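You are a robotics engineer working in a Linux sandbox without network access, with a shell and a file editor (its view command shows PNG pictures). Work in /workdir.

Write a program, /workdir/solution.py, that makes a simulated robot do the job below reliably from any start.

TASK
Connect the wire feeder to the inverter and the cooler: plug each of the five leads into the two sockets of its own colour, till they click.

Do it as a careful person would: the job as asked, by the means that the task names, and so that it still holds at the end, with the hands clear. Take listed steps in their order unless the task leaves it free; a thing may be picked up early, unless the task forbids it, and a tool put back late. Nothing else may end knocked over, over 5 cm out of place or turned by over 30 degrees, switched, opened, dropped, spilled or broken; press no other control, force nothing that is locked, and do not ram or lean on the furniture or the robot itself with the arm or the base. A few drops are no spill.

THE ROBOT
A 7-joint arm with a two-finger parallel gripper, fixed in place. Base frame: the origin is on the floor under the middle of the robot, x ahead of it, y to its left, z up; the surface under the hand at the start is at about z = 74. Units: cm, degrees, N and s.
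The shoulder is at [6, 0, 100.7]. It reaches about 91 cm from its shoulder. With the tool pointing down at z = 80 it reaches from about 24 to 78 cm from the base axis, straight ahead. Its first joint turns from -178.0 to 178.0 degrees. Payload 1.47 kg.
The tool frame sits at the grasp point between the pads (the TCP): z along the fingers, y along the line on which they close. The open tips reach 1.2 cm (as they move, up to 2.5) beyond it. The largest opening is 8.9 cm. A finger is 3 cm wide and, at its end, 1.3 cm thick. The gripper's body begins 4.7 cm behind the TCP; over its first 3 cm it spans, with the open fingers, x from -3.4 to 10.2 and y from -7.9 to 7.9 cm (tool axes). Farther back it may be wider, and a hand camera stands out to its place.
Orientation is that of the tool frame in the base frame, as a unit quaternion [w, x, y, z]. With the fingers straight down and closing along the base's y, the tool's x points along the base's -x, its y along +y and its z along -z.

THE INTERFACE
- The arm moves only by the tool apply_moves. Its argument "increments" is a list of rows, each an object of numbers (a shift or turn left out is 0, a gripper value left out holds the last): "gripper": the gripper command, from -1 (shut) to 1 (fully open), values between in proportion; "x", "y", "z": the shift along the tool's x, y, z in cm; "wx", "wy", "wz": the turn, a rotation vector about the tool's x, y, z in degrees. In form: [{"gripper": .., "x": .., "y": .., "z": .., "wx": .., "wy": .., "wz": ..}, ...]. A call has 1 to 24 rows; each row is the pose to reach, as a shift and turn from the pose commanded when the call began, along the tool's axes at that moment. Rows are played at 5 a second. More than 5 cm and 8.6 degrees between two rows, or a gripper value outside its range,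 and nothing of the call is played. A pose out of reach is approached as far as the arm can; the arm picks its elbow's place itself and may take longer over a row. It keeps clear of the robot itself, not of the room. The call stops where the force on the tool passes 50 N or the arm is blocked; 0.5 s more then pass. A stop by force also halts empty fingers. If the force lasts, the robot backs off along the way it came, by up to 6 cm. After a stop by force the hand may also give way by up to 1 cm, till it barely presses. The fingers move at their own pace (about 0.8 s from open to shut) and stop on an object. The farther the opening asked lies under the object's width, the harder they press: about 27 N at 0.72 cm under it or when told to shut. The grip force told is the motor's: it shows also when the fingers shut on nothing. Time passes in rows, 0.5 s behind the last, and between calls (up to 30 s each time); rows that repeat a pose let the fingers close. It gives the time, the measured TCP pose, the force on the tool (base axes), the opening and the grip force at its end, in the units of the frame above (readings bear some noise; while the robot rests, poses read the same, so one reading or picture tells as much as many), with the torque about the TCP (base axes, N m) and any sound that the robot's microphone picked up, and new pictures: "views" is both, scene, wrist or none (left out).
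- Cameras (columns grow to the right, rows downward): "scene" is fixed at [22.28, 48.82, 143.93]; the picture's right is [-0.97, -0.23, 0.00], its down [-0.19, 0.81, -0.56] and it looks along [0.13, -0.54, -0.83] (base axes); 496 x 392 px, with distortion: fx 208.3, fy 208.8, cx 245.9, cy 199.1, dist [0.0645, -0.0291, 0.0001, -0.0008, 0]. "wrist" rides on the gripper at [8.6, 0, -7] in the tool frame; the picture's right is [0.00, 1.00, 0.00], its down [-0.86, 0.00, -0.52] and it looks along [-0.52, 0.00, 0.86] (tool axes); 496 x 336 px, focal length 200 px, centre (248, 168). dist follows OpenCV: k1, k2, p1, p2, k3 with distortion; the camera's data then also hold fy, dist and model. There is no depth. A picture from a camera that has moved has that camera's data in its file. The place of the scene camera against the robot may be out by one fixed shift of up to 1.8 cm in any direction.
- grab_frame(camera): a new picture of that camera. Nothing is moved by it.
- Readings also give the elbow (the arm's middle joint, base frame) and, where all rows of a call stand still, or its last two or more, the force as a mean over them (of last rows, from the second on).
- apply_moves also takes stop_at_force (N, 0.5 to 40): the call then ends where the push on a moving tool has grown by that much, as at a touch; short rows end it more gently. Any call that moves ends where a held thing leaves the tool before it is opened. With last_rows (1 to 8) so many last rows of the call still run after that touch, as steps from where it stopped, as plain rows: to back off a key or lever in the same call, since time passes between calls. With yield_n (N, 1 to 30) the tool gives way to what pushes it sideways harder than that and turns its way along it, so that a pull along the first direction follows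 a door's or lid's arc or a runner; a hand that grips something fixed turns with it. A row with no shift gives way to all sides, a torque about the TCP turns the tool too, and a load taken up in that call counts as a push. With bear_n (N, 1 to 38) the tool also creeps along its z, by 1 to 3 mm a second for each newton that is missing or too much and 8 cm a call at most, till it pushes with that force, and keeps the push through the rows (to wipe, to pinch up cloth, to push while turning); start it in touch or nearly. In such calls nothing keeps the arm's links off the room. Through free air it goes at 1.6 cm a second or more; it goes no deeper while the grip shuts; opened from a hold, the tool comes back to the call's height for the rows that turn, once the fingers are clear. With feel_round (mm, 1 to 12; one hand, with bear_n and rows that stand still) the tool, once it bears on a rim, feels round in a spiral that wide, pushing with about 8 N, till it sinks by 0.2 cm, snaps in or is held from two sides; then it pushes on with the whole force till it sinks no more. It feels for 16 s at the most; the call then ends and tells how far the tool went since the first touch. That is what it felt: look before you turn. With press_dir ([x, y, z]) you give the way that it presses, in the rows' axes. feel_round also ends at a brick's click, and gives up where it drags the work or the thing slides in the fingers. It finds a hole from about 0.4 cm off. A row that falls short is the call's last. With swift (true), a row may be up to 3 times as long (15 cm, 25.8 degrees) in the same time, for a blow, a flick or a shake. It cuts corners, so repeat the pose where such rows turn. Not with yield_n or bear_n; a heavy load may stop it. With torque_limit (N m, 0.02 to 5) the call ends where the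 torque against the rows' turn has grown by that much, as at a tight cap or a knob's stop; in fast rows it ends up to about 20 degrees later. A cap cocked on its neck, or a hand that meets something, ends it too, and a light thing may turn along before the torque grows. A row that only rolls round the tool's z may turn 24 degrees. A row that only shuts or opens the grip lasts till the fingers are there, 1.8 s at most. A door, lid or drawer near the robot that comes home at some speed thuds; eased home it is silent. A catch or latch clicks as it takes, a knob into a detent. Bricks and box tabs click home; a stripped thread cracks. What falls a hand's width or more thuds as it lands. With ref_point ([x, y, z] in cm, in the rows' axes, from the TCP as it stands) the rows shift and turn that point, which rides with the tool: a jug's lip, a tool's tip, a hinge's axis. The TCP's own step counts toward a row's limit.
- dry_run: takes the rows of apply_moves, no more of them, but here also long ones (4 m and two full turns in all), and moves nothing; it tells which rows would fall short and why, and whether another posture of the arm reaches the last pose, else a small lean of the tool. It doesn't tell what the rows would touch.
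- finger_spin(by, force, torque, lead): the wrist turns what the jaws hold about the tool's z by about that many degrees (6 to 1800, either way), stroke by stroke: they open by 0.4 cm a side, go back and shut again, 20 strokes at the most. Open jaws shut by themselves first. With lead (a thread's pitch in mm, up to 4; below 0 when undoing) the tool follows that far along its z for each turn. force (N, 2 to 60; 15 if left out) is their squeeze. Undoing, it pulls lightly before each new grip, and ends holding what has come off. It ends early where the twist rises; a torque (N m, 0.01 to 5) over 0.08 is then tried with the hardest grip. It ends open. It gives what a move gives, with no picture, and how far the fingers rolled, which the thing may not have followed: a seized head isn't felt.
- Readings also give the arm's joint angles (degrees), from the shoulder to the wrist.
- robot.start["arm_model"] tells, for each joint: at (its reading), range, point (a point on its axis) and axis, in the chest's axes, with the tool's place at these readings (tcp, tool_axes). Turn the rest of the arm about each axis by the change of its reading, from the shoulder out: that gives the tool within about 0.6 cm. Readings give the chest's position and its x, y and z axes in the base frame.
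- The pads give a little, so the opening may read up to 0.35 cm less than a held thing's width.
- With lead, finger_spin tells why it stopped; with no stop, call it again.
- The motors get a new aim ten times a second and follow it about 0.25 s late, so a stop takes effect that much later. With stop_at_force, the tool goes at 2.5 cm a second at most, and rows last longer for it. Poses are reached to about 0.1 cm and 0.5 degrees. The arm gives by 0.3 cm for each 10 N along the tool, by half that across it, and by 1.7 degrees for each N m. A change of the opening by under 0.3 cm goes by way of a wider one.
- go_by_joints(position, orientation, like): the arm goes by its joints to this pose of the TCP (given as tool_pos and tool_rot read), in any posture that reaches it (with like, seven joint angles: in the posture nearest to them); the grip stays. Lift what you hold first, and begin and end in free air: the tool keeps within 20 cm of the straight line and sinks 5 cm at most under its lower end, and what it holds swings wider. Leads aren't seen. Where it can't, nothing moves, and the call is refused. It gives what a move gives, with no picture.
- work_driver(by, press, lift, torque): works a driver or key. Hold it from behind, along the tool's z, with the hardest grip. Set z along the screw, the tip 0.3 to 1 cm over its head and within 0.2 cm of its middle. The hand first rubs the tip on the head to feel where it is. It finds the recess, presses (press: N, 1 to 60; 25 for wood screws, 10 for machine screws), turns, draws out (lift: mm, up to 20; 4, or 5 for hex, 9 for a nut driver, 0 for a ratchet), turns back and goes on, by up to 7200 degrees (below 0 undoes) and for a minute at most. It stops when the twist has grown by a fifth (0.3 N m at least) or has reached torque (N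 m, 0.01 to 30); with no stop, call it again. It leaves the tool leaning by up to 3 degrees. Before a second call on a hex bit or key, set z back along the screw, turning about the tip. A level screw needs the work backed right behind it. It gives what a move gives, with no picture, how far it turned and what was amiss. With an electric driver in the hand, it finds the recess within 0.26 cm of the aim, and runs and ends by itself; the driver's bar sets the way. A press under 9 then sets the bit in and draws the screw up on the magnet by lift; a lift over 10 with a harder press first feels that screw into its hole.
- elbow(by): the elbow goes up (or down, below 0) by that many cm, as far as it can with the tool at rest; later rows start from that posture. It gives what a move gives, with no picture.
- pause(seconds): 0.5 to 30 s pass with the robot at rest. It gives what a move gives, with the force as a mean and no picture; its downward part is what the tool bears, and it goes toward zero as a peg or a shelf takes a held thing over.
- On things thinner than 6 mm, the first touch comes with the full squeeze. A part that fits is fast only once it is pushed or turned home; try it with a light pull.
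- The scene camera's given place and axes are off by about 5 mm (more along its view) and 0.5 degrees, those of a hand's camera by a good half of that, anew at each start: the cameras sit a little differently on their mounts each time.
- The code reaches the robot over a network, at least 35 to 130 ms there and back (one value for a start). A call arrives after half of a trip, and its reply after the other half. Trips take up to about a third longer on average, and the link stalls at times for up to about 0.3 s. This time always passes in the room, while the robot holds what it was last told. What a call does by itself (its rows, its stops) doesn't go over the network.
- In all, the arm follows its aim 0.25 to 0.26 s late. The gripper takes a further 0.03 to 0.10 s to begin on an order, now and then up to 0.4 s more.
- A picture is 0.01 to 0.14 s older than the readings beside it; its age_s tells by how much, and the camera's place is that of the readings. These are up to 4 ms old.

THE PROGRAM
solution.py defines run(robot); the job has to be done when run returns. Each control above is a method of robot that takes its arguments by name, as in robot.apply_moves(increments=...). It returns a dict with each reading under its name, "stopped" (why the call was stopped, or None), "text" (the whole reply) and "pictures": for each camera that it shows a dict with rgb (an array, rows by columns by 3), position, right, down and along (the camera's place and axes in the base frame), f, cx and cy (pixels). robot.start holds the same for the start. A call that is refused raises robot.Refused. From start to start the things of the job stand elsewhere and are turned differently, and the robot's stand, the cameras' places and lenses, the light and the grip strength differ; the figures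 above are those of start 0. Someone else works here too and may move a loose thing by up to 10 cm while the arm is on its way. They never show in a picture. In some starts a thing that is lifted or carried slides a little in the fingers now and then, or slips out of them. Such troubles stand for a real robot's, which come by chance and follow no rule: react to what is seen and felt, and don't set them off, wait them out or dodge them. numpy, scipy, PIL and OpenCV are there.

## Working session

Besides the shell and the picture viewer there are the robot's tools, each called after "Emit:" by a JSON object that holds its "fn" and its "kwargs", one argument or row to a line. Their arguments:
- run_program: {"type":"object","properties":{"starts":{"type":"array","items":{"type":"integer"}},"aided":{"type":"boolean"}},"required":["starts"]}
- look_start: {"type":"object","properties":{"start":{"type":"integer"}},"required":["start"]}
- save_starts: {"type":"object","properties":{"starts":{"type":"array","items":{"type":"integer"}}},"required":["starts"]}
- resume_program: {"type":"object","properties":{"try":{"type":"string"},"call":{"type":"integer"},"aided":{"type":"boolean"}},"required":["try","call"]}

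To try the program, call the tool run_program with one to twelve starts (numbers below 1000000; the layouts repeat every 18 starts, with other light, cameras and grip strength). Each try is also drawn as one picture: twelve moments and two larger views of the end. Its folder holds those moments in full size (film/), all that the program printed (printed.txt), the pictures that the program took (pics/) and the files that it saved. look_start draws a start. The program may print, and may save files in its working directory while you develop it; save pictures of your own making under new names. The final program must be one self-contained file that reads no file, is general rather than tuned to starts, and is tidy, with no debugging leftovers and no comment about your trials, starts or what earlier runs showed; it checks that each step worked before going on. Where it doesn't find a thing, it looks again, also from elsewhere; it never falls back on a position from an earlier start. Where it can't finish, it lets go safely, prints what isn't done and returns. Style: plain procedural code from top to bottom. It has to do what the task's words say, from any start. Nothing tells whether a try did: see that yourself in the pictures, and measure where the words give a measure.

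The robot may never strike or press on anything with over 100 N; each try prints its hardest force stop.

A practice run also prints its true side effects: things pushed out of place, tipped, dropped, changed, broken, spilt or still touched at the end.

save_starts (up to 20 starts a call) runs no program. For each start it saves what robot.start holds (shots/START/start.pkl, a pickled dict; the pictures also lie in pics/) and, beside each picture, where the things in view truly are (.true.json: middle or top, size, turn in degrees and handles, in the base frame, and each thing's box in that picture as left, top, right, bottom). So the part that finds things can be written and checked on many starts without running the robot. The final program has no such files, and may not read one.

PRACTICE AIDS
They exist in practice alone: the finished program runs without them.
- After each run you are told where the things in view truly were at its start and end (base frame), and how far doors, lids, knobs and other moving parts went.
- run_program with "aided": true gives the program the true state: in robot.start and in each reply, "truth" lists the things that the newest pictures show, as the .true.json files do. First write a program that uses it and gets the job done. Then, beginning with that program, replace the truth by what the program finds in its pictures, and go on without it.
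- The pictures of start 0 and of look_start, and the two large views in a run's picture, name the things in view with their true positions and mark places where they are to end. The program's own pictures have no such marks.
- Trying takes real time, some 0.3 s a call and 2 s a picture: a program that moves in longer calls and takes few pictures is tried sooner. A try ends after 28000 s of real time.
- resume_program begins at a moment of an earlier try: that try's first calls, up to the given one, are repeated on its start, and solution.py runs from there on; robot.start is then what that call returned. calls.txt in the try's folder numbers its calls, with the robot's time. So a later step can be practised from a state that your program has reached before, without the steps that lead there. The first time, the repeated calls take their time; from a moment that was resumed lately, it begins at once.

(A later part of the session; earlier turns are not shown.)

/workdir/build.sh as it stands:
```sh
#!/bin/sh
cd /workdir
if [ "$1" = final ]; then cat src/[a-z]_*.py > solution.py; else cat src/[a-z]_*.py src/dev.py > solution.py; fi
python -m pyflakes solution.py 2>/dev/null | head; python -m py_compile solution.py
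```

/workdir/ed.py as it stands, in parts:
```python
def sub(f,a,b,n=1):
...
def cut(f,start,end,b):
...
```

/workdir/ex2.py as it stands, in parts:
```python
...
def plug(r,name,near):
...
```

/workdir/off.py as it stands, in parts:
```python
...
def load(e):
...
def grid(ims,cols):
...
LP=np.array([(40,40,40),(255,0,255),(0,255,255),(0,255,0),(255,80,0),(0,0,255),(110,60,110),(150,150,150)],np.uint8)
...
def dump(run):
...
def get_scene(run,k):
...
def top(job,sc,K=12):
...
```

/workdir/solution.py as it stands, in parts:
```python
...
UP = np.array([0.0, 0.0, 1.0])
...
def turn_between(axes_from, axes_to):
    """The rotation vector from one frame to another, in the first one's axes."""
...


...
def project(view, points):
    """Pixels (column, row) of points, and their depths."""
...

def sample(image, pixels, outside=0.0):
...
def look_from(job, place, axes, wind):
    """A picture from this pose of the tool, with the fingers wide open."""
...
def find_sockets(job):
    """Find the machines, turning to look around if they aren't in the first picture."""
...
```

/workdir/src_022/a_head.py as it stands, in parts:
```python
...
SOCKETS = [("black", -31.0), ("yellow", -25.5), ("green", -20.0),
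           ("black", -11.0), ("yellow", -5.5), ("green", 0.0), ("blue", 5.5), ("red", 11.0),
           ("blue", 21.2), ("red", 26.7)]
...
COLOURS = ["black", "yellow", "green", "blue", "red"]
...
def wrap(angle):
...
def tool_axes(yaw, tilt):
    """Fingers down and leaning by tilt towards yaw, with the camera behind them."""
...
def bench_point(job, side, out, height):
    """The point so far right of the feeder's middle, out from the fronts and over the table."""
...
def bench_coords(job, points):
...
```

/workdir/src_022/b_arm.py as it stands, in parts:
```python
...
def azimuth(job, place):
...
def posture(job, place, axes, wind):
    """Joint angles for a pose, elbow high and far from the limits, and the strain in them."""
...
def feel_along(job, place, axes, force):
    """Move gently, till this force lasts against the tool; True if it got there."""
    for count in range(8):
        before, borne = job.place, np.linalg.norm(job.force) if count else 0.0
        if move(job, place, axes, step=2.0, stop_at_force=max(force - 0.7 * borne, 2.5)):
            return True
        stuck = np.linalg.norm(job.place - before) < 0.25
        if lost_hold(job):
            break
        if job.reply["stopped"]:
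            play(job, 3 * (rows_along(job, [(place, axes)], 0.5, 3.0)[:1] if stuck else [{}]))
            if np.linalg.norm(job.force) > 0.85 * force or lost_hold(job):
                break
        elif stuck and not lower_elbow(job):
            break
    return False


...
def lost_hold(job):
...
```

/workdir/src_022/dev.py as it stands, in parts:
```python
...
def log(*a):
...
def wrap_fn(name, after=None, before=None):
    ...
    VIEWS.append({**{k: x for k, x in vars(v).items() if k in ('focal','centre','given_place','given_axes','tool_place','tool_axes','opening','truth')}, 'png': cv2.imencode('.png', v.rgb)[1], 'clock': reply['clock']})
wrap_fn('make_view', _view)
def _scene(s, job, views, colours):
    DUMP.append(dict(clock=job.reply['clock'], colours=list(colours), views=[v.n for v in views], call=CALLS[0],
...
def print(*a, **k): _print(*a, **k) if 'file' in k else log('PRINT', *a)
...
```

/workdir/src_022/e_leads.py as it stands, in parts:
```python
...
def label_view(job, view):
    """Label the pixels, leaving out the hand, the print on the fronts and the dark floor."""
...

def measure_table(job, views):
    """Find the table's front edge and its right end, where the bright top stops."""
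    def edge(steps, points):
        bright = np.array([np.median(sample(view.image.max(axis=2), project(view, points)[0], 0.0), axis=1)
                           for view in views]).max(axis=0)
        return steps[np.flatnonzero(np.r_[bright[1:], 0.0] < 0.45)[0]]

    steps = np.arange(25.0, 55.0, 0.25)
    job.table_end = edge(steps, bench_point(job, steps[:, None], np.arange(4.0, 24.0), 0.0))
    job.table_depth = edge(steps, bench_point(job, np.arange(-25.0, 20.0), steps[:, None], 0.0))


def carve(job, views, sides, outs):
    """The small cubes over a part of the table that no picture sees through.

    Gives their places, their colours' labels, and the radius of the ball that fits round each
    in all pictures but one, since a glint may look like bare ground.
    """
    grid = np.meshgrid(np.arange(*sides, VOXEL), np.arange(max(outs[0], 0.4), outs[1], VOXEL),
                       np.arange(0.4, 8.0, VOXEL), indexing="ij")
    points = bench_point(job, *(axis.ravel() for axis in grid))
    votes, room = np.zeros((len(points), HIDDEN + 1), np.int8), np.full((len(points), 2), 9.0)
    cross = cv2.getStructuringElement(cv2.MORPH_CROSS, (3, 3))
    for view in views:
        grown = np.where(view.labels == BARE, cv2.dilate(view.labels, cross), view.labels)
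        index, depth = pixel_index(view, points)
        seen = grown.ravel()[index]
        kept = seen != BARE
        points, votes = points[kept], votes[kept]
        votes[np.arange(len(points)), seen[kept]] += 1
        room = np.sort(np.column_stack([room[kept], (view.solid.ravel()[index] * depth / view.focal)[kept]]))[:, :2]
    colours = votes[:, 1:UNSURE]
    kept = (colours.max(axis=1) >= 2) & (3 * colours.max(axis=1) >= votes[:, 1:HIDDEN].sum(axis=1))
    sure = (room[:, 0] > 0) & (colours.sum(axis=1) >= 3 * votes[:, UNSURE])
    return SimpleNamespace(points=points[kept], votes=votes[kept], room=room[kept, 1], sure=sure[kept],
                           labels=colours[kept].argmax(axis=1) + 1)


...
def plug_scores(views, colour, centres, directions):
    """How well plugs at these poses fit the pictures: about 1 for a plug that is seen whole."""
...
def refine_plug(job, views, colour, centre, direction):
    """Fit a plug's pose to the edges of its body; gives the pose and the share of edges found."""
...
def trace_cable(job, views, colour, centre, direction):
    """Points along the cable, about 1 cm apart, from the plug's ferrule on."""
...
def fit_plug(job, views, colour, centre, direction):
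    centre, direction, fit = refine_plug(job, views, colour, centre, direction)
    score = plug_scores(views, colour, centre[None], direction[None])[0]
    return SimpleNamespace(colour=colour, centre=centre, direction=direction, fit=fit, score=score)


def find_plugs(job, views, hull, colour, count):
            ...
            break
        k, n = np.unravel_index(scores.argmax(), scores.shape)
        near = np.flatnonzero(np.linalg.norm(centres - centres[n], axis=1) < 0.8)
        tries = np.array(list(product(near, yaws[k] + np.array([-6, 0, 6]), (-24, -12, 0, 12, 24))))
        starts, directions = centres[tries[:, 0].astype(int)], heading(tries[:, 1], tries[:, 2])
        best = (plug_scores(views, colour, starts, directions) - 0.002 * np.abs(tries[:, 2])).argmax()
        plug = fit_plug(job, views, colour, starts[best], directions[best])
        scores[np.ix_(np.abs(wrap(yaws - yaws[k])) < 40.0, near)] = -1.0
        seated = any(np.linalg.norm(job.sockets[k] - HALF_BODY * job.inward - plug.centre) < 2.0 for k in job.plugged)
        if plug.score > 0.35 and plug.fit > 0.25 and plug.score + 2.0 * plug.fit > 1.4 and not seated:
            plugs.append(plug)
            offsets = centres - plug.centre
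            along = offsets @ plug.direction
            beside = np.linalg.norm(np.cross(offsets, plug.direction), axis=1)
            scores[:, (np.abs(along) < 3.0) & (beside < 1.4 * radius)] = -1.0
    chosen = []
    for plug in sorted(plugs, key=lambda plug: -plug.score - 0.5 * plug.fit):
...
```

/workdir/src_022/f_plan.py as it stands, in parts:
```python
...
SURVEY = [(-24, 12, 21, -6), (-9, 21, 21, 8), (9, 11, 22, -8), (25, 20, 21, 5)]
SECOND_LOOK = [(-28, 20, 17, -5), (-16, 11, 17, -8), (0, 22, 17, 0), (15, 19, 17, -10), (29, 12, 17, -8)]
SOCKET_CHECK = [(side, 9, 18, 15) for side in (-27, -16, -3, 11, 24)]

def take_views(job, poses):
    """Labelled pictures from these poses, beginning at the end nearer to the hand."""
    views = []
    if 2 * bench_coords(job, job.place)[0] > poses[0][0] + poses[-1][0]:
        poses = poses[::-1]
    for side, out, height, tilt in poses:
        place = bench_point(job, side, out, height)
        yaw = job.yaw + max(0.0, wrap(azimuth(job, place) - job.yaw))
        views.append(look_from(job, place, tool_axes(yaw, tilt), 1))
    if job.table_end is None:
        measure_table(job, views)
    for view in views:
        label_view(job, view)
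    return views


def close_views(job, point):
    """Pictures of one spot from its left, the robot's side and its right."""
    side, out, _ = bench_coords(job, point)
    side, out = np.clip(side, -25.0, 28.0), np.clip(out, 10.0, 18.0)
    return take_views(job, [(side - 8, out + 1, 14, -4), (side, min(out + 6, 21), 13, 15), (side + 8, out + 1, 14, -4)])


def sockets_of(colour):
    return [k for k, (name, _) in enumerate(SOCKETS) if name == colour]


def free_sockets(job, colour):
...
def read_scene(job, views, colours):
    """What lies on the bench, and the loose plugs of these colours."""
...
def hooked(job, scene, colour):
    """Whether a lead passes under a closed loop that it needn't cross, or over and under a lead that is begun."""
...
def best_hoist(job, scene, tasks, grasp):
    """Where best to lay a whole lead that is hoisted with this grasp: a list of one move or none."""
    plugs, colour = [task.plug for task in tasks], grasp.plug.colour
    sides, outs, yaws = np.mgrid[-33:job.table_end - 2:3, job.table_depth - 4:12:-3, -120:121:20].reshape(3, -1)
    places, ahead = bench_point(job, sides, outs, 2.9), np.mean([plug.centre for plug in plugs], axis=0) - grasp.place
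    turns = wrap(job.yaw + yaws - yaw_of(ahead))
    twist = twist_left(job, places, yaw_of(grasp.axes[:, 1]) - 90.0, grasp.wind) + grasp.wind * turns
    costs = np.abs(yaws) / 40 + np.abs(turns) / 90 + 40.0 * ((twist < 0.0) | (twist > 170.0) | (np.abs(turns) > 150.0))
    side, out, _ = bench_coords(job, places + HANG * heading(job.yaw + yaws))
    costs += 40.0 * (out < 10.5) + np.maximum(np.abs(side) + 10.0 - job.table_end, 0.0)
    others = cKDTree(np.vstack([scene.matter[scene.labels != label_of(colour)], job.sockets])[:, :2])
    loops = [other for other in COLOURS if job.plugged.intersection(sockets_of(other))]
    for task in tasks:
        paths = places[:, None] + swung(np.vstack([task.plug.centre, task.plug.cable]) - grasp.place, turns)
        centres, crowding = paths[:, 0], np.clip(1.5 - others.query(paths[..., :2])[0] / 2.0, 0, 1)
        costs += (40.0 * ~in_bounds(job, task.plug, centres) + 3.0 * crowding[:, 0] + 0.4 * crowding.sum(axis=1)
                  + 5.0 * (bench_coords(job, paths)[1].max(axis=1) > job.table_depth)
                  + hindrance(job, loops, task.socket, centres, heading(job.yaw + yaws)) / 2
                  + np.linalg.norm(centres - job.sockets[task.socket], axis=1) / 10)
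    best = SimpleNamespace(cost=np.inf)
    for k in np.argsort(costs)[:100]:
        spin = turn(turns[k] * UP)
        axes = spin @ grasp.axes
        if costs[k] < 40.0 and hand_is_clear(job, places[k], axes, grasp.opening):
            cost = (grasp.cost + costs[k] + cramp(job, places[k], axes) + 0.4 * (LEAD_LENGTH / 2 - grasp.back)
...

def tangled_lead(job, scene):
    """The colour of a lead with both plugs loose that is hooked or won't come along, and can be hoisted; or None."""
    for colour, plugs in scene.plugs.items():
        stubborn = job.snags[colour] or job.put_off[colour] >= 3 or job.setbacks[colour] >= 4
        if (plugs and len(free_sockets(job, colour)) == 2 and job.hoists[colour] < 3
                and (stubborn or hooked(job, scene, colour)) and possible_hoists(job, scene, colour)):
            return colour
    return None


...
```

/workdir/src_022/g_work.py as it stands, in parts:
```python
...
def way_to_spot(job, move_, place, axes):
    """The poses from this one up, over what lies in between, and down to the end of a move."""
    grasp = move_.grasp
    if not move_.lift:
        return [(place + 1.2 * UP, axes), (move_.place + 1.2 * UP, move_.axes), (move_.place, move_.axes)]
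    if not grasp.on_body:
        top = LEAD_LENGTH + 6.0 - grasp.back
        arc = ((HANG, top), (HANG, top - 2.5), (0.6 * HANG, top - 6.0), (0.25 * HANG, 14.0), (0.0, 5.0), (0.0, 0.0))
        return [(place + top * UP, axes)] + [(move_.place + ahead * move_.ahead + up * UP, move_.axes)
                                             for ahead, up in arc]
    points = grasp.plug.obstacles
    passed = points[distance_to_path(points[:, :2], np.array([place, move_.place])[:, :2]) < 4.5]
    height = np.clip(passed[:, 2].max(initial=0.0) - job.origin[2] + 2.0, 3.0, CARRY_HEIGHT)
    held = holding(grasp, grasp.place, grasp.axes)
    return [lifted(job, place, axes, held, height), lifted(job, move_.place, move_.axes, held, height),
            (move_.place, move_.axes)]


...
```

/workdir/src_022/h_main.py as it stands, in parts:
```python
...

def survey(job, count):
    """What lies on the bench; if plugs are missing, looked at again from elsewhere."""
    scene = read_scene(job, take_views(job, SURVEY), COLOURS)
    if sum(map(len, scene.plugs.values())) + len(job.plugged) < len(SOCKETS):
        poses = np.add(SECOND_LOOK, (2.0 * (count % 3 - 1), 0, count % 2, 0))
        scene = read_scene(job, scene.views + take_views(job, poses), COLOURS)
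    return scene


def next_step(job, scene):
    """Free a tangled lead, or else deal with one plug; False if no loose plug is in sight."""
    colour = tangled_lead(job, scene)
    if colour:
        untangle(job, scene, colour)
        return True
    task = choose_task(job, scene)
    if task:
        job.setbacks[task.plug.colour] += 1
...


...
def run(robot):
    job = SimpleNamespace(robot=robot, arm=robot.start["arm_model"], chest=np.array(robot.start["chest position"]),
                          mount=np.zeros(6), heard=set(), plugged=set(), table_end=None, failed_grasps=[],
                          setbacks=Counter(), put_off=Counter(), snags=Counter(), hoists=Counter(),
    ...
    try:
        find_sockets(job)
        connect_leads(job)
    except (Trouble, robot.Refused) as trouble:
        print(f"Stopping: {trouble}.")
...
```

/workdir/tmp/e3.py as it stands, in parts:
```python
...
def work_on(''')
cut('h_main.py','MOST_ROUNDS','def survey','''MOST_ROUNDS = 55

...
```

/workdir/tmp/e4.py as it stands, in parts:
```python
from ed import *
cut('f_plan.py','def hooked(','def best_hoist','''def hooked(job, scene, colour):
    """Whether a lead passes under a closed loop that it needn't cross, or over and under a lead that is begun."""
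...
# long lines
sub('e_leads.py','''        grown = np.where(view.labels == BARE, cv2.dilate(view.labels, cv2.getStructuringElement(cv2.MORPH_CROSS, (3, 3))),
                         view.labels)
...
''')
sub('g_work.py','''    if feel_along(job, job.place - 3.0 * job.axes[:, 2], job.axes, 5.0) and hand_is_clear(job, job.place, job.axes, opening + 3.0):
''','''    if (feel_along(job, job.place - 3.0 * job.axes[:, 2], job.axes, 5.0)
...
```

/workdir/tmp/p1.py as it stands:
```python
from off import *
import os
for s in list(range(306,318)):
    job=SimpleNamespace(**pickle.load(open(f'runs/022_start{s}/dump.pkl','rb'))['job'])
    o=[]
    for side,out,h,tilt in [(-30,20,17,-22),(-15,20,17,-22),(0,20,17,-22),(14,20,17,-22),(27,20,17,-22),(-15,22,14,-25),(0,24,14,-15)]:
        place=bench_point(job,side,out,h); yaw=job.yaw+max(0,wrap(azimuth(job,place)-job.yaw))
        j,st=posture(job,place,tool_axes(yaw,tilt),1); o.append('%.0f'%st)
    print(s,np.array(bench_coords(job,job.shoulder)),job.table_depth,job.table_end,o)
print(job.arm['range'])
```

```bash
cd /workdir && PYTHONPATH=.:$PYTHONPATH python tmp/p1.py
```

```text
306 [-9.86 59.37 26.76] 30.75 35.75 ['7', '6', '6', '3', '0', '6', '19']
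307 [-14.82  59.36  26.7 ] 30.5 35.75 ['6', '6', '8', '0', '0', '6', '13']
308 [-19.03  52.63  26.66] 31.0 35.75 ['inf', 'inf', '9', '0', '0', 'inf', '5']
309 [-13.91  62.56  26.74] 30.75 35.75 ['7', '6', '5', '1', '0', '6', '11']
310 [-24.07  52.55  26.72] 31.0 35.75 ['inf', '19', '3', '0', '0', '20', '0']
311 [-19.87  59.4   26.66] 30.5 35.75 ['6', '5', '5', '0', '0', '5', '7']
312 [-4.69 64.31 26.8 ] 30.5 35.75 ['7', '7', '6', '4', '0', '7', '5']
313 [-14.79  59.46  26.69] 30.5 35.75 ['6', '6', '8', '0', '0', '6', '13']
314 [-4.75 64.34 26.67] 30.0 35.75 ['7', '7', '6', '4', '0', '7', '5']
315 [-14.05  52.64  26.7 ] 30.75 35.75 ['7', 'inf', '14', '0', '0', 'inf', '7']
316 [ 0.22 59.38 26.71] 28.5 35.75 ['7', '6', '6', '8', '1', '6', 'inf']
317 [-4.89 59.33 26.75] 30.25 35.75 ['7', '6', '5', '6', '0', '6', 'inf']
[[-175.0, 175.0], [-116.0, 118.0], [-175.0, 175.0], [-3.0, 181.0], [-175.0, 175.0], [-95.0, 178.0], [-175.0, 175.0]]
```

```bash
cd /workdir && cat > tmp/p1.py <<'EOF'
from off import *
J=[SimpleNamespace(**pickle.load(open(f'runs/022_start{s}/dump.pkl','rb'))['job']) for s in (306,308,310,312,315,316,317)]
for out,h,tilt in [(16,17,-28),(17,20,-24),(18,22,-18),(16,22,-24),(14,20,-30),(18,24,-15),(16,26,-18)]:
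    r=[]
    for job in J:
        o=[]
        for side in (-30,-15,0,14,27):
            place=bench_point(job,side,out,h); yaw=job.yaw+max(0,wrap(azimuth(job,place)-job.yaw))
            j,st=posture(job,place,tool_axes(yaw,tilt),1); o.append(st)
        r.append(max(o))
    ax=tool_axes(job.yaw,tilt); p=bench_point(job,0,out,h); cam=p+ax@[8.6,0,-7]
    ray=ax@(np.array([-0.52,0,0.86])-0.84*np.array([-0.86,0,-0.52])); ray2=ax@(np.array([-0.52,0,0.86])+0.84*np.array([-0.86,0,-0.52]))
    c=np.array(bench_coords(job,cam)); f=lambda r:bench_coords(job,cam+r*c[2]/-r[2])[1]
    print(out,h,tilt,np.round(r),'cam',c,'sees %.0f %.0f'%(f(ray),f(ray2)),'wrist',np.array(bench_coords(job,p-25*ax[:,2])))
EOF
PYTHONPATH=.:$PYTHONPATH python tmp/p1.py
```

```text
16 17 -28 [7. 6. 6. 8. 8. 8. 7.] cam [ 0.   20.31 27.22] sees 41 -5 wrist [ 0.    4.26 39.07]
17 20 -24 [ 7. inf inf  8. inf  7.  7.] cam [-0.   22.01 29.89] sees 41 -10 wrist [-0.    6.83 42.84]
18 22 -18 [10. inf inf  7. inf 10.  7.] cam [ 0.   24.02 31.31] sees 40 -18 wrist [-0.   10.27 45.78]
16 22 -24 [ 7. inf 19.  8. inf  7.  7.] cam [ 0.   21.01 31.89] sees 42 -13 wrist [-0.    5.83 44.84]
14 20 -30 [ 7.  6. inf inf  6.  9.  7.] cam [ 0.   17.95 30.36] sees 42 -9 wrist [ 0.    1.5  41.65]
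18 24 -15 [17. 20. 13.  7. inf 19. inf] cam [ 0.   24.5  32.99] sees 39 -25 wrist [-0.   11.53 48.15]
16 26 -18 [ 7. inf inf  8. inf  8.  7.] cam [-0.   22.02 35.31] sees 40 -25 wrist [ 0.    8.27 49.78]
```

View /workdir/runs/022_start308/film/11_1810s.png

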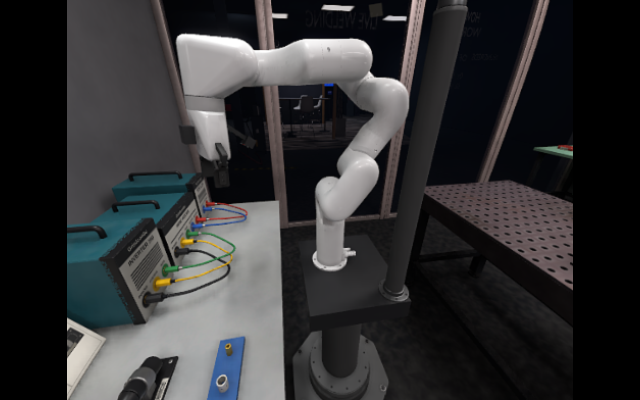

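```bash
cd /workdir && cat > tmp/e5.py <<'EOF'
from ed import *
sub('f_plan.py','''SECOND_LOOK = [''','''NEAR_STRIP = [(side, 16, 17, -28) for side in (-31, -17, -3, 11, 25)]
SECOND_LOOK = [''')
sub('f_plan.py','''    if job.table_end is None:
        measure_table(job, views)
    for view in views:
        label_view(job, view)
    return views
''','''    if job.table_end is None:
        measure_table(job, views)
    for view in views:
        label_view(job, view)
    return views
''')
cut('f_plan.py','def close_views','def sockets_of','''def close_views(job, point):
    """Pictures of one spot from its left, the robot's side and its right."""
    side, out, _ = bench_coords(job, point)
    side = np.clip(side, -25.0, 28.0)
    if out > 27.0:
        return take_views(job, [(side - 8, 16, 14, -28), (side, 20, 14, -12), (side + 8, 16, 14, -28)])
    out = np.clip(out, 10.0, 18.0)
    return take_views(job, [(side - 8, out + 1, 14, -4), (side, min(out + 6, 21), 13, 15), (side + 8, out + 1, 14, -4)])


''')
cut('h_main.py','def survey','def next_step','''def survey(job, count):
    """What lies on the bench; looked at again from elsewhere if plugs are missing or at the edge of the view."""
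    def all_found(scene, within):
        plugs = sum(scene.plugs.values(), [])
        return len(job.plugged) + sum(bench_coords(job, plug.centre)[1] < within for plug in plugs) == len(SOCKETS)

    shift = (2.0 * (count % 3 - 1), 0, count % 2, 0)
    scene = read_scene(job, take_views(job, SURVEY), COLOURS)
    for poses, within in ((NEAR_STRIP, 27.0), (SECOND_LOOK, np.inf)):
        if not all_found(scene, within):
            scene = read_scene(job, scene.views + take_views(job, np.add(poses, shift)), COLOURS)
    return scene


''')
EOF
python - <<'EOF'
import sys; sys.path.insert(0,'/workdir'); exec(open('/workdir/tmp/e5.py').read())
EOF
cat > tmp/p2.py <<'EOF'
from off import *
for run,t in (('022_start316',1289),('022_start316',1380)):
    S=dump(run)['scenes']
    for k in [i for i,e in enumerate(S) if t-1<=e['clock']<=t+20]:
        job,views,cols,T=get_scene(run,k); sc=read_scene(job,views,['red'])
        for p in sc.plugs['red']:
            q=fit_plug(job,views,'red',p.centre,-p.direction); c=trace_cable(job,views,'red',q.centre,q.direction)
            print(k,np.array(bench_coords(job,p.centre)),p.score,p.fit,len(p.cable),'flip',q.score,q.fit,len(c))
import re
from collections import Counter
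C=Counter()
for f in glob.glob('runs/02[12]*/log.txt'):
    for l in open(f):
        m=re.search(r'== work.* n(\d+) ',l)
        if m:
            C[int(m[1])]+=1
            if int(m[1])<6: print(f,l.strip())
print(sorted(C.items()))
EOF
OMP_NUM_THREADS=1 PYTHONPATH=.:$PYTHONPATH python tmp/p2.py
```

```text
31 [32.46  5.59  1.65] 0.5958333333333332 0.9090909090909091 1 flip 0.7916666666666666 0.9090909090909091 17
32 [32.48  5.61  1.66] 0.598148148148148 0.9326923076923077 1 flip 0.8037037037037036 0.9238095238095239 17
39 [32.44  5.61  1.64] 0.5895833333333331 0.9555555555555556 1 flip 0.8062499999999999 0.9545454545454546 16
40 [32.46  5.6   1.65] 0.850462962962963 0.9514563106796117 16 flip 0.6115740740740739 0.9117647058823529 1
runs/022_start313/log.txt 1846.9 == work black [-20.1  23.3   1.1] y5 p-0 s0.92 f0.86 n5 -> socket 0 cost 6.4 loops []
runs/021_start45/log.txt 1582.8 == work green [25.3 24.3  0.9] y2 p3 s0.93 f0.88 n5 -> socket 2 cost 12.0 loops []
runs/021_start45/log.txt 1663.9 == work green [29.9 24.3  0.9] y-2 p2 s0.94 f0.88 n4 -> socket 2 cost 10.7 loops []
runs/022_start306/log.txt 1199.6 == work yellow [-23.4  23.9   0.9] y-4 p0 s0.91 f0.86 n5 -> socket 4 cost 7.7 loops []
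runs/022_start309/log.txt 2432.4 == work red [28.1  0.9  3. ] y-15 p-20 s0.69 f0.55 n5 -> socket 7 cost 12.0 loops []
runs/022_start307/log.txt 736.5 == work black [-17.1  22.9   1.1] y14 p-0 s1.08 f0.90 n5 -> socket 0 cost 8.1 loops []
runs/022_start317/log.txt 388.0 == work green [13.2  6.3  0.9] y9 p1 s0.76 f0.88 n4 -> socket 2 cost 1.6 loops []
runs/022_start316/log.txt 1289.8 == work red [32.5  5.6  1.6] y133 p26 s0.60 f0.91 n1 -> socket 7 cost 12.0 loops []
runs/022_start316/log.txt 1311.0 == work red [32.4  5.7  1.6] y134 p25 s0.53 f0.89 n1 -> socket 7 cost 12.0 loops []
runs/022_start316/log.txt 1334.3 == work red [32.4  5.6  1.7] y134 p26 s0.66 f0.98 n1 -> socket 7 cost 12.0 loops []
runs/022_start316/log.txt 1358.0 == work red [32.4  5.6  1.7] y133 p26 s0.67 f0.93 n1 -> socket 7 cost 12.0 loops []
runs/022_start316/log.txt 1380.3 == work red [32.4  5.6  1.6] y133 p25 s0.59 f0.96 n1 -> socket 7 cost 12.0 loops []
runs/021_start39/log.txt 1162.7 == work yellow [-20.5  24.9   0.9] y4 p-0 s0.89 f0.90 n4 -> socket 4 cost 7.5 loops []
runs/021_start217/log.txt 731.7 == work black [-16.6  22.9   1.1] y17 p-0 s1.06 f0.91 n5 -> socket 0 cost 8.6 loops []
runs/022_start311/log.txt 1443.0 == work red [ 2.2 21.9  1.2] y46 p-10 s1.03 f0.88 n4 -> socket 9 cost 0.0 loops []
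runs/022_start310/log.txt 999.1 == work green [13.5 24.5  0.8] y31 p0 s0.96 f0.87 n5 -> socket 2 cost 0.1 loops []
runs/021_start52/log.txt 1068.5 == work black [-14.   25.4   1.1] y52 p-0 s0.86 f0.42 n1 -> socket 0 cost 16.5 loops []
runs/021_start52/log.txt 1229.6 == work black [-13.   18.1   1.7] y98 p19 s0.58 f0.50 n1 -> socket 3 cost 12.0 loops [] TRAP
[(1, 7), (4, 4), (5, 7), (6, 12), (7, 7), (8, 7), (9, 19), (10, 13), (11, 11), (12, 19), (13, 12), (14, 19), (15, 19), (16, 16), (17, 27), (18, 20), (19, 243)]
```

```bash
cd /workdir && cat > tmp/e6.py <<'EOF'
from ed import *
cut('f_plan.py','def take_views','def close_views','''def pictures_from(job, poses):
    """Pictures from these poses, beginning at the end nearer to the hand."""
    views = []
    if 2 * bench_coords(job, job.place)[0] > poses[0][0] + poses[-1][0]:
        poses = poses[::-1]
    for side, out, height, tilt in poses:
        place = bench_point(job, side, out, height)
        yaw = job.yaw + max(0.0, wrap(azimuth(job, place) - job.yaw))
        views.append(look_from(job, place, tool_axes(yaw, tilt), 1))
    return views


def take_views(job, poses):
    """Labelled pictures from these poses."""
    views = pictures_from(job, poses)
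    for view in views:
        label_view(job, view)
    return views


''')
cut('e_leads.py','def measure_table','def carve','''def measure_table(job, views):
    """Find the table's front edge and its right end, where the bright top stops."""
    def edge(steps, points):
        bright = np.max([sample(view.image.max(axis=2), project(view, points)[0]) for view in views], axis=0)
        return steps[np.flatnonzero(np.r_[np.median(bright, axis=1)[1:], 0.0] < 0.45)[0]]

    steps = np.arange(25.0, 55.0, 0.25)
    job.table_end = edge(steps, bench_point(job, steps[:, None], np.arange(4.0, 24.0), 0.0))
    job.table_depth = edge(steps, bench_point(job, np.arange(-25.0, 20.0), steps[:, None], 0.0))


''')
sub('e_leads.py','''    centre, direction, fit = refine_plug(job, views, colour, centre, direction)
    score = plug_scores(views, colour, centre[None], direction[None])[0]
    return SimpleNamespace(colour=colour, centre=centre, direction=direction, fit=fit, score=score)
''','''    """The plug near this pose, pointing whichever way fits better."""
    centre, direction, fit = refine_plug(job, views, colour, centre, direction)
    ways = np.array([direction, -direction])
    scores = plug_scores(views, colour, np.array([centre, centre]), ways)
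    return SimpleNamespace(colour=colour, centre=centre, direction=ways[scores.argmax()], fit=fit, score=scores.max())
''')
sub('e_leads.py','plug.centre) < 2.0 for k in job.plugged)','plug.centre) < 2.5 for k in job.plugged)')
sub('f_plan.py','job.table_depth - 4:12:-3','job.table_depth - 8:12:-3')
sub('f_plan.py','max(axis=1) > job.table_depth)','max(axis=1) > job.table_depth - 4.0)')
cut('h_main.py','def survey','def next_step','''def survey(job, count):
    """What lies on the bench; looked at again from elsewhere if plugs are missing, at the edge or giving trouble."""
    def all_found(within):
        plugs = sum(scene.plugs.values(), [])
        return len(job.plugged) + sum(bench_coords(job, plug.centre)[1] < within for plug in plugs) == len(SOCKETS)

    def look_also(poses):
        shift = (2.0 * (count % 3 - 1), 0, count % 2, 0)
        return read_scene(job, scene.views + take_views(job, np.add(poses, shift)), COLOURS)

    scene = read_scene(job, take_views(job, SURVEY), COLOURS)
    if not all_found(27.0) or any(stubborn(job, colour) for colour in scene.plugs):
        scene = look_also(NEAR_STRIP)
    return scene if all_found(np.inf) else look_also(SECOND_LOOK)


''')
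sub('f_plan.py','''        stubborn = job.snags[colour] or job.put_off[colour] >= 3 or job.setbacks[colour] >= 4
''','')
sub('f_plan.py','(stubborn or hooked(','(stubborn(job, colour) or hooked(')
sub('f_plan.py','''def tangled_lead''','''def stubborn(job, colour):
    """Whether a lead has snagged, or has been tried several times in vain."""
    return job.snags[colour] > 0 or job.put_off[colour] >= 3 or job.setbacks[colour] >= 4


def tangled_lead''')
sub('h_main.py',' table_end=None,','')
sub('h_main.py','''        find_sockets(job)
''','''        find_sockets(job)
        measure_table(job, pictures_from(job, NEAR_STRIP))
''')
sub('g_work.py','''        return [(place + 1.2 * UP, axes), (move_.place + 1.2 * UP, move_.axes), (move_.place, move_.axes)]
''','''        return [(place + 1.2 * UP, axes), (move_.place + 1.2 * UP, move_.axes), (move_.place + 0.4 * UP, move_.axes)]
''')
sub('b_arm.py','''        stuck = np.linalg.norm(job.place - before) < 0.25
        if lost_hold(job):
            break
''','''        stuck = np.linalg.norm(job.place - before) < 0.25
        if lost_hold(job):
            break
        if np.linalg.norm(job.place - place) < 0.2 and np.linalg.norm(turn_between(job.axes, axes)) < 2.0:
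            return True
''')
sub('dev.py',"wrap_fn('make_view', _view)","wrap_fn('make_view', _view)\nwrap_fn('measure_table', lambda r, job, views: log('table', job.table_end, job.table_depth))")
EOF
python - <<'EOF'
import sys; sys.path.insert(0,'/workdir'); exec(open('/workdir/tmp/e6.py').read())
EOF
./build.sh; cat >> solution.py <<'EOF'

def connect_leads(job):
    views = take_views(job, SURVEY)
    read_scene(job, views, COLOURS)
    views = views + take_views(job, NEAR_STRIP)
    read_scene(job, views, COLOURS)
    for s in (-25, -10, 10, 26):
        close_views(job, bench_point(job, s, 31.0, 1.0))
EOF
grep -n "lay_down" src/g_work.py
```

```text
125:def lay_down(job, move_):
178:    lay_down(job, (best_move(job, task, grasp, True) + [back])[0])
189:            return lay_down(job, move_)
```

Emit:
{"fn": "run_program", "kwargs": {
  "starts": [2,4,10],
  "aided": true
}}

```text
start 2: the program ran to its end; ended at 139 s after 115 calls; force stops 0; side effects: none; picture: runs/023_start2/film.png
truly, at the start (base frame, cm): yellow control lead middle [33.8, -0.4, 74.5]; yellow plug middle [45.8, 0.6, 74.9], turned -100.0 degrees; yellow plug middle [44.8, -5.3, 74.9], turned -100.0 degrees; black power lead middle [43.4, -12.7, 74.6]; black plug middle [52.8, -5.0, 75.1], turned -65.0 degrees; black plug middle [55.1, -10.6, 75.1], turned -64.0 degrees; red water hose middle [34.7, -16.6, 74.8]; red plug middle [46.2, -18.6, 75.0], turned -114.0 degrees; red plug middle [44.9, -22.5, 74.9], turned -106.0 degrees; green gas hose middle [41.3, -26.5, 74.5]; green plug middle [53.3, -27.8, 74.8], turned -110.0 degrees; green plug middle [51.1, -33.4, 74.8], turned -111.0 degrees; blue water hose middle [40.9, -44.1, 74.5]; blue plug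 middle [52.7, -41.9, 74.8], turned -94.0 degrees; blue plug middle [52.3, -47.9, 74.8], turned -94.0 degrees; brass tip holder middle [35.6, 28.0, 76.5], turned -90.0 degrees
truly, at the end (base frame, cm): yellow control lead middle [33.8, -0.4, 74.5]; yellow plug middle [45.8, 0.6, 74.9], turned -100.0 degrees; yellow plug middle [44.8, -5.3, 74.9], turned -100.0 degrees; black power lead middle [43.4, -12.7, 74.6]; black plug middle [52.8, -5.0, 75.1], turned -65.0 degrees; black plug middle [55.1, -10.6, 75.1], turned -64.0 degrees; red water hose middle [34.7, -16.6, 74.8]; red plug middle [46.2, -18.6, 75.0], turned -114.0 degrees; red plug middle [44.9, -22.5, 74.9], turned -106.0 degrees; green gas hose middle [41.3, -26.5, 74.5]; green plug middle [53.3, -27.8, 74.8], turned -110.0 degrees; green plug middle [51.1, -33.4, 74.8], turned -111.0 degrees; blue water hose middle [40.9, -44.1, 74.5]; blue plug middle [52.7, -41.9, 74.8], turned -94.0 degrees; blue plug middle [52.3, -47.9, 74.8], turned -94.0 degrees

start 4: the program ran to its end; ended at 146 s after 112 calls; force stops 0; side effects: none; picture: runs/023_start4/film.png
truly, at the start (base frame, cm): yellow control lead middle [33.2, 9.5, 74.5]; yellow plug middle [44.2, 5.4, 74.9], turned -123.0 degrees; yellow plug middle [42.8, 3.1, 74.9], turned -111.0 degrees; black power lead middle [38.0, -3.7, 74.6]; black plug middle [49.4, -7.5, 75.1], turned -122.0 degrees; black plug middle [46.1, -12.5, 75.1], turned -123.0 degrees; red water hose middle [41.4, -25.4, 74.5]; red plug middle [51.3, -18.7, 74.8], turned -71.0 degrees; red plug middle [53.3, -24.4, 74.8], turned -71.0 degrees; green gas hose middle [31.7, -36.5, 74.5]; green plug middle [43.7, -36.7, 74.8], turned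 -105.0 degrees; green plug middle [42.1, -42.4, 74.8], turned -105.0 degrees; blue water hose middle [39.1, -42.6, 74.8]; blue plug middle [50.4, -46.1, 74.8], turned -120.0 degrees; blue plug middle [47.4, -51.3, 74.8], turned -120.0 degrees
truly, at the end (base frame, cm): yellow control lead middle [33.2, 9.5, 74.5]; yellow plug middle [44.2, 5.4, 74.9], turned -123.0 degrees; yellow plug middle [42.8, 3.1, 74.9], turned -111.0 degrees; black power lead middle [38.0, -3.7, 74.6]; black plug middle [49.4, -7.5, 75.1], turned -122.0 degrees; black plug middle [46.1, -12.5, 75.1], turned -123.0 degrees; red water hose middle [41.4, -25.4, 74.5]; red plug middle [51.3, -18.7, 74.8], turned -71.0 degrees; red plug middle [53.3, -24.4, 74.8], turned -71.0 degrees; green gas hose middle [31.7, -36.5, 74.5]; green plug middle [43.7, -36.7, 74.8], turned -105.0 degrees; green plug middle [42.1, -42.4, 74.8], turned -105.0 degrees; blue water hose middle [39.1, -42.6, 74.8]; blue plug middle [50.4, -46.1, 74.8], turned -120.0 degrees; blue plug middle [47.4, -51.3, 74.8], turned -120.0 degrees

start 10: the program ran to its end; ended at 118 s after 107 calls; force stops 0; side effects: none; picture: runs/023_start10/film.png
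truly, at the start (base frame, cm): yellow control lead middle [8.5, 57.6, 74.5]; yellow plug middle [16.5, 66.6, 74.9], turned -56.0 degrees; yellow plug middle [19.9, 61.6, 74.9], turned -56.0 degrees; black power lead middle [17.6, 38.9, 74.6]; black plug middle [28.0, 44.8, 75.1], turned -75.0 degrees; black plug middle [29.6, 39.0, 75.1], turned -75.0 degrees; red water hose middle [36.4, 21.4, 74.8]; red plug middle [36.1, 33.2, 74.9], turned -13.0 degrees; red plug middle [40.4, 32.5, 74.9], turned -6.0 degrees; green gas hose middle [43.0, 23.7, 74.5]; green plug middle [53.6, 29.4, 74.8], turned -75.0 degrees; green plug middle [55.0, 23.6, 74.8], turned -77.0 degrees; blue water hose middle [47.6, 3.6, 74.5]; blue plug middle [52.9, 14.4, 74.8], turned -40.0 degrees; blue plug middle [57.5, 10.5, 74.8], turned -40.0 degrees
truly, at the end (base frame, cm): yellow control lead middle [8.5, 57.6, 74.5]; yellow plug middle [16.5, 66.6, 74.9], turned -56.0 degrees; yellow plug middle [19.9, 61.6, 74.9], turned -56.0 degrees; black power lead middle [17.6, 38.9, 74.6]; black plug middle [28.0, 44.8, 75.1], turned -75.0 degrees; black plug middle [29.6, 39.0, 75.1], turned -75.0 degrees; red water hose middle [36.4, 21.4, 74.8]; red plug middle [36.1, 33.2, 74.9], turned -13.0 degrees; red plug middle [40.4, 32.5, 74.9], turned -6.0 degrees; green gas hose middle [43.0, 23.7, 74.5]; green plug middle [53.6, 29.4, 74.8], turned -75.0 degrees; green plug middle [55.0, 23.6, 74.8], turned -77.0 degrees; blue water hose middle [47.6, 3.6, 74.5]; blue plug middle [52.9, 14.4, 74.8], turned -40.0 degrees; blue plug middle [57.5, 10.5, 74.8], turned -40.0 degrees
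```

```bash
cd /workdir && ./build.sh; for s in 2 4 10; do cut -c1-170 runs/023_start$s/log.txt; done; cat > tmp/p3.py <<'EOF'
from off import *
ims=[];tops=[]
for run in ('023_start2','023_start4','023_start10'):
    for k in (0,1):
        job,views,cols,T=get_scene(run,k); sc=read_scene(job,views,COLOURS); t=top(job,sc,6)[:,:496]
        t=np.vstack([t,np.zeros((168*2-t.shape[0],496,3),np.uint8)]); tops.append(t[:210])
    v=views[4:]
    ims+= [cv2.resize(np.hstack([bright(x),LP[x.labels[1:-1,1:-1]]]),(496,168),interpolation=cv2.INTER_AREA) for x in (v[0],v[2],v[4])]
cv2.imwrite('tmp/a.png',np.vstack([grid(ims,3),grid(tops[0::2]+tops[1::2],3)]))
EOF
OMP_NUM_THREADS=1 PYTHONPATH=.:$PYTHONPATH python tmp/p3.py
```

```text
  51.3 table 35.75 34.75
  63.6 scene 0 call 41 pics [15, 16, 17, 18] plugged []
  88.8 scene 1 call 53 pics [15, 16, 17, 18, 19, 20, 21, 22, 23] plugged []
 138.9 PRINT Not plugged in: black, yellow, green, black, yellow, green, blue, red, blue, red.
 138.9 END plugged []
  44.6 table 35.75 34.75
  58.3 scene 0 call 37 pics [15, 16, 17, 18] plugged []
  85.0 scene 1 call 49 pics [15, 16, 17, 18, 19, 20, 21, 22, 23] plugged []
 141.3      . None  REACH [30.4 18.1 16.7] F [0.4, -0.1, -0.3] w 8.87 [-52, 69, 12, 20, -29, 108, 133]
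 145.7 PRINT Not plugged in: black, yellow, green, black, yellow, green, blue, red, blue, red.
 145.7 END plugged []
  46.1 table 35.75 34.75
  57.4 scene 0 call 39 pics [15, 16, 17, 18] plugged []
  57.4     MISSING yellow
  78.5 scene 1 call 49 pics [15, 16, 17, 18, 19, 20, 21, 22, 23] plugged []
 118.2 PRINT Not plugged in: black, yellow, green, black, yellow, green, blue, red, blue, red.
 118.2 END plugged []
```

View /workdir/tmp/a.png

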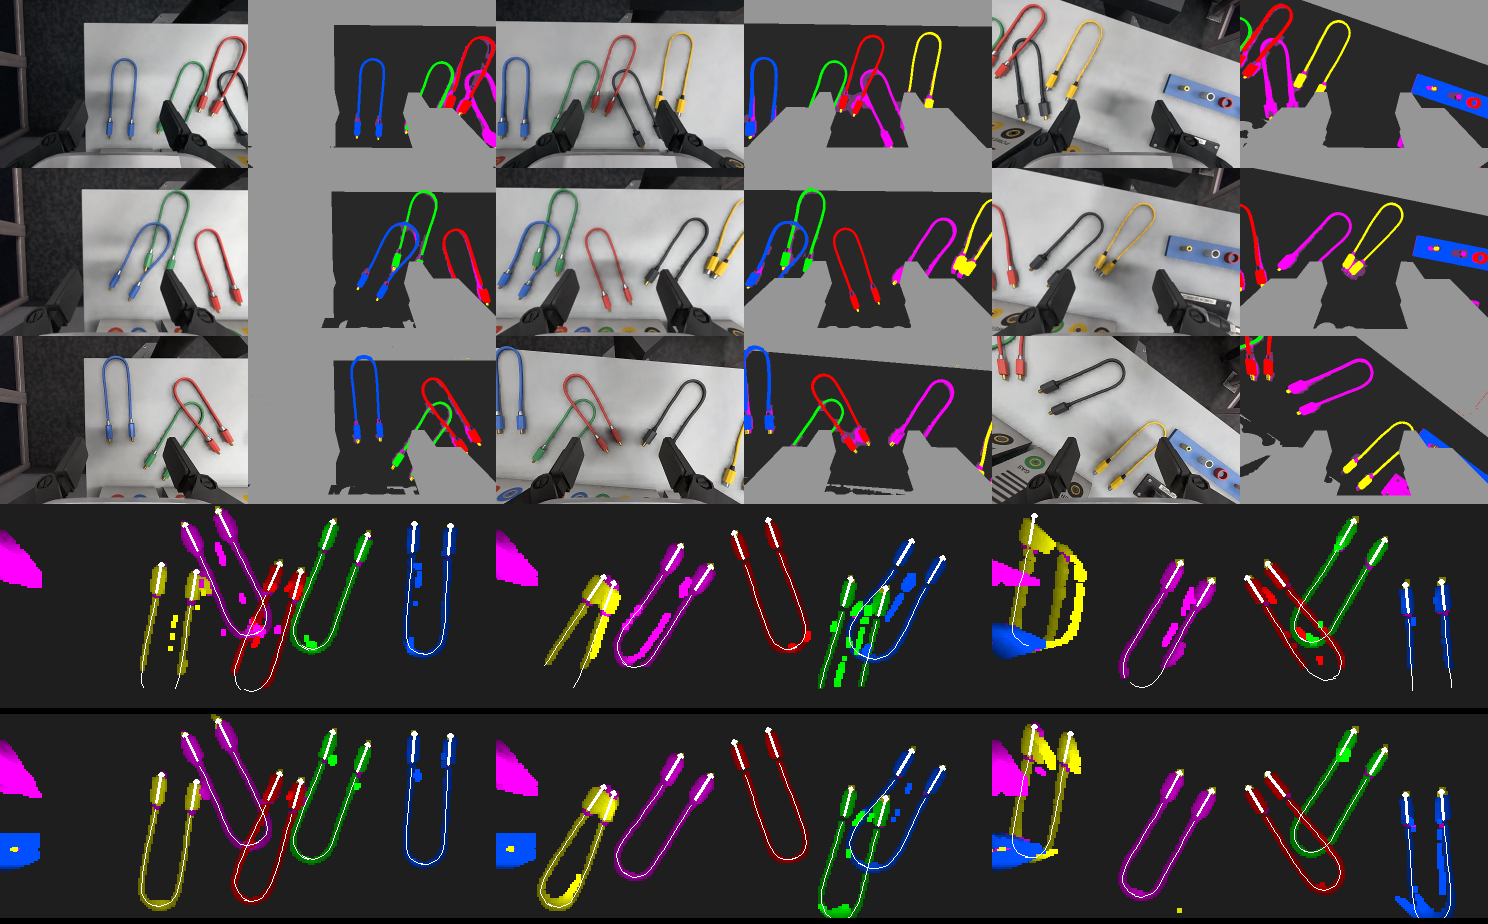

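```bash
cd /workdir && ./build.sh && cp -r src src_024 && tail -3 solution.py | cut -c1-80
```

```text
        log('END plugged', sorted(JOB[0].plugged))
        for k in range(0, len(VIEWS), 100): pickle.dump([v.pop('png') for v in V
        pickle.dump(dict(track=TRACK, scenes=DUMP, views=VIEWS, job={k: v for k,
```

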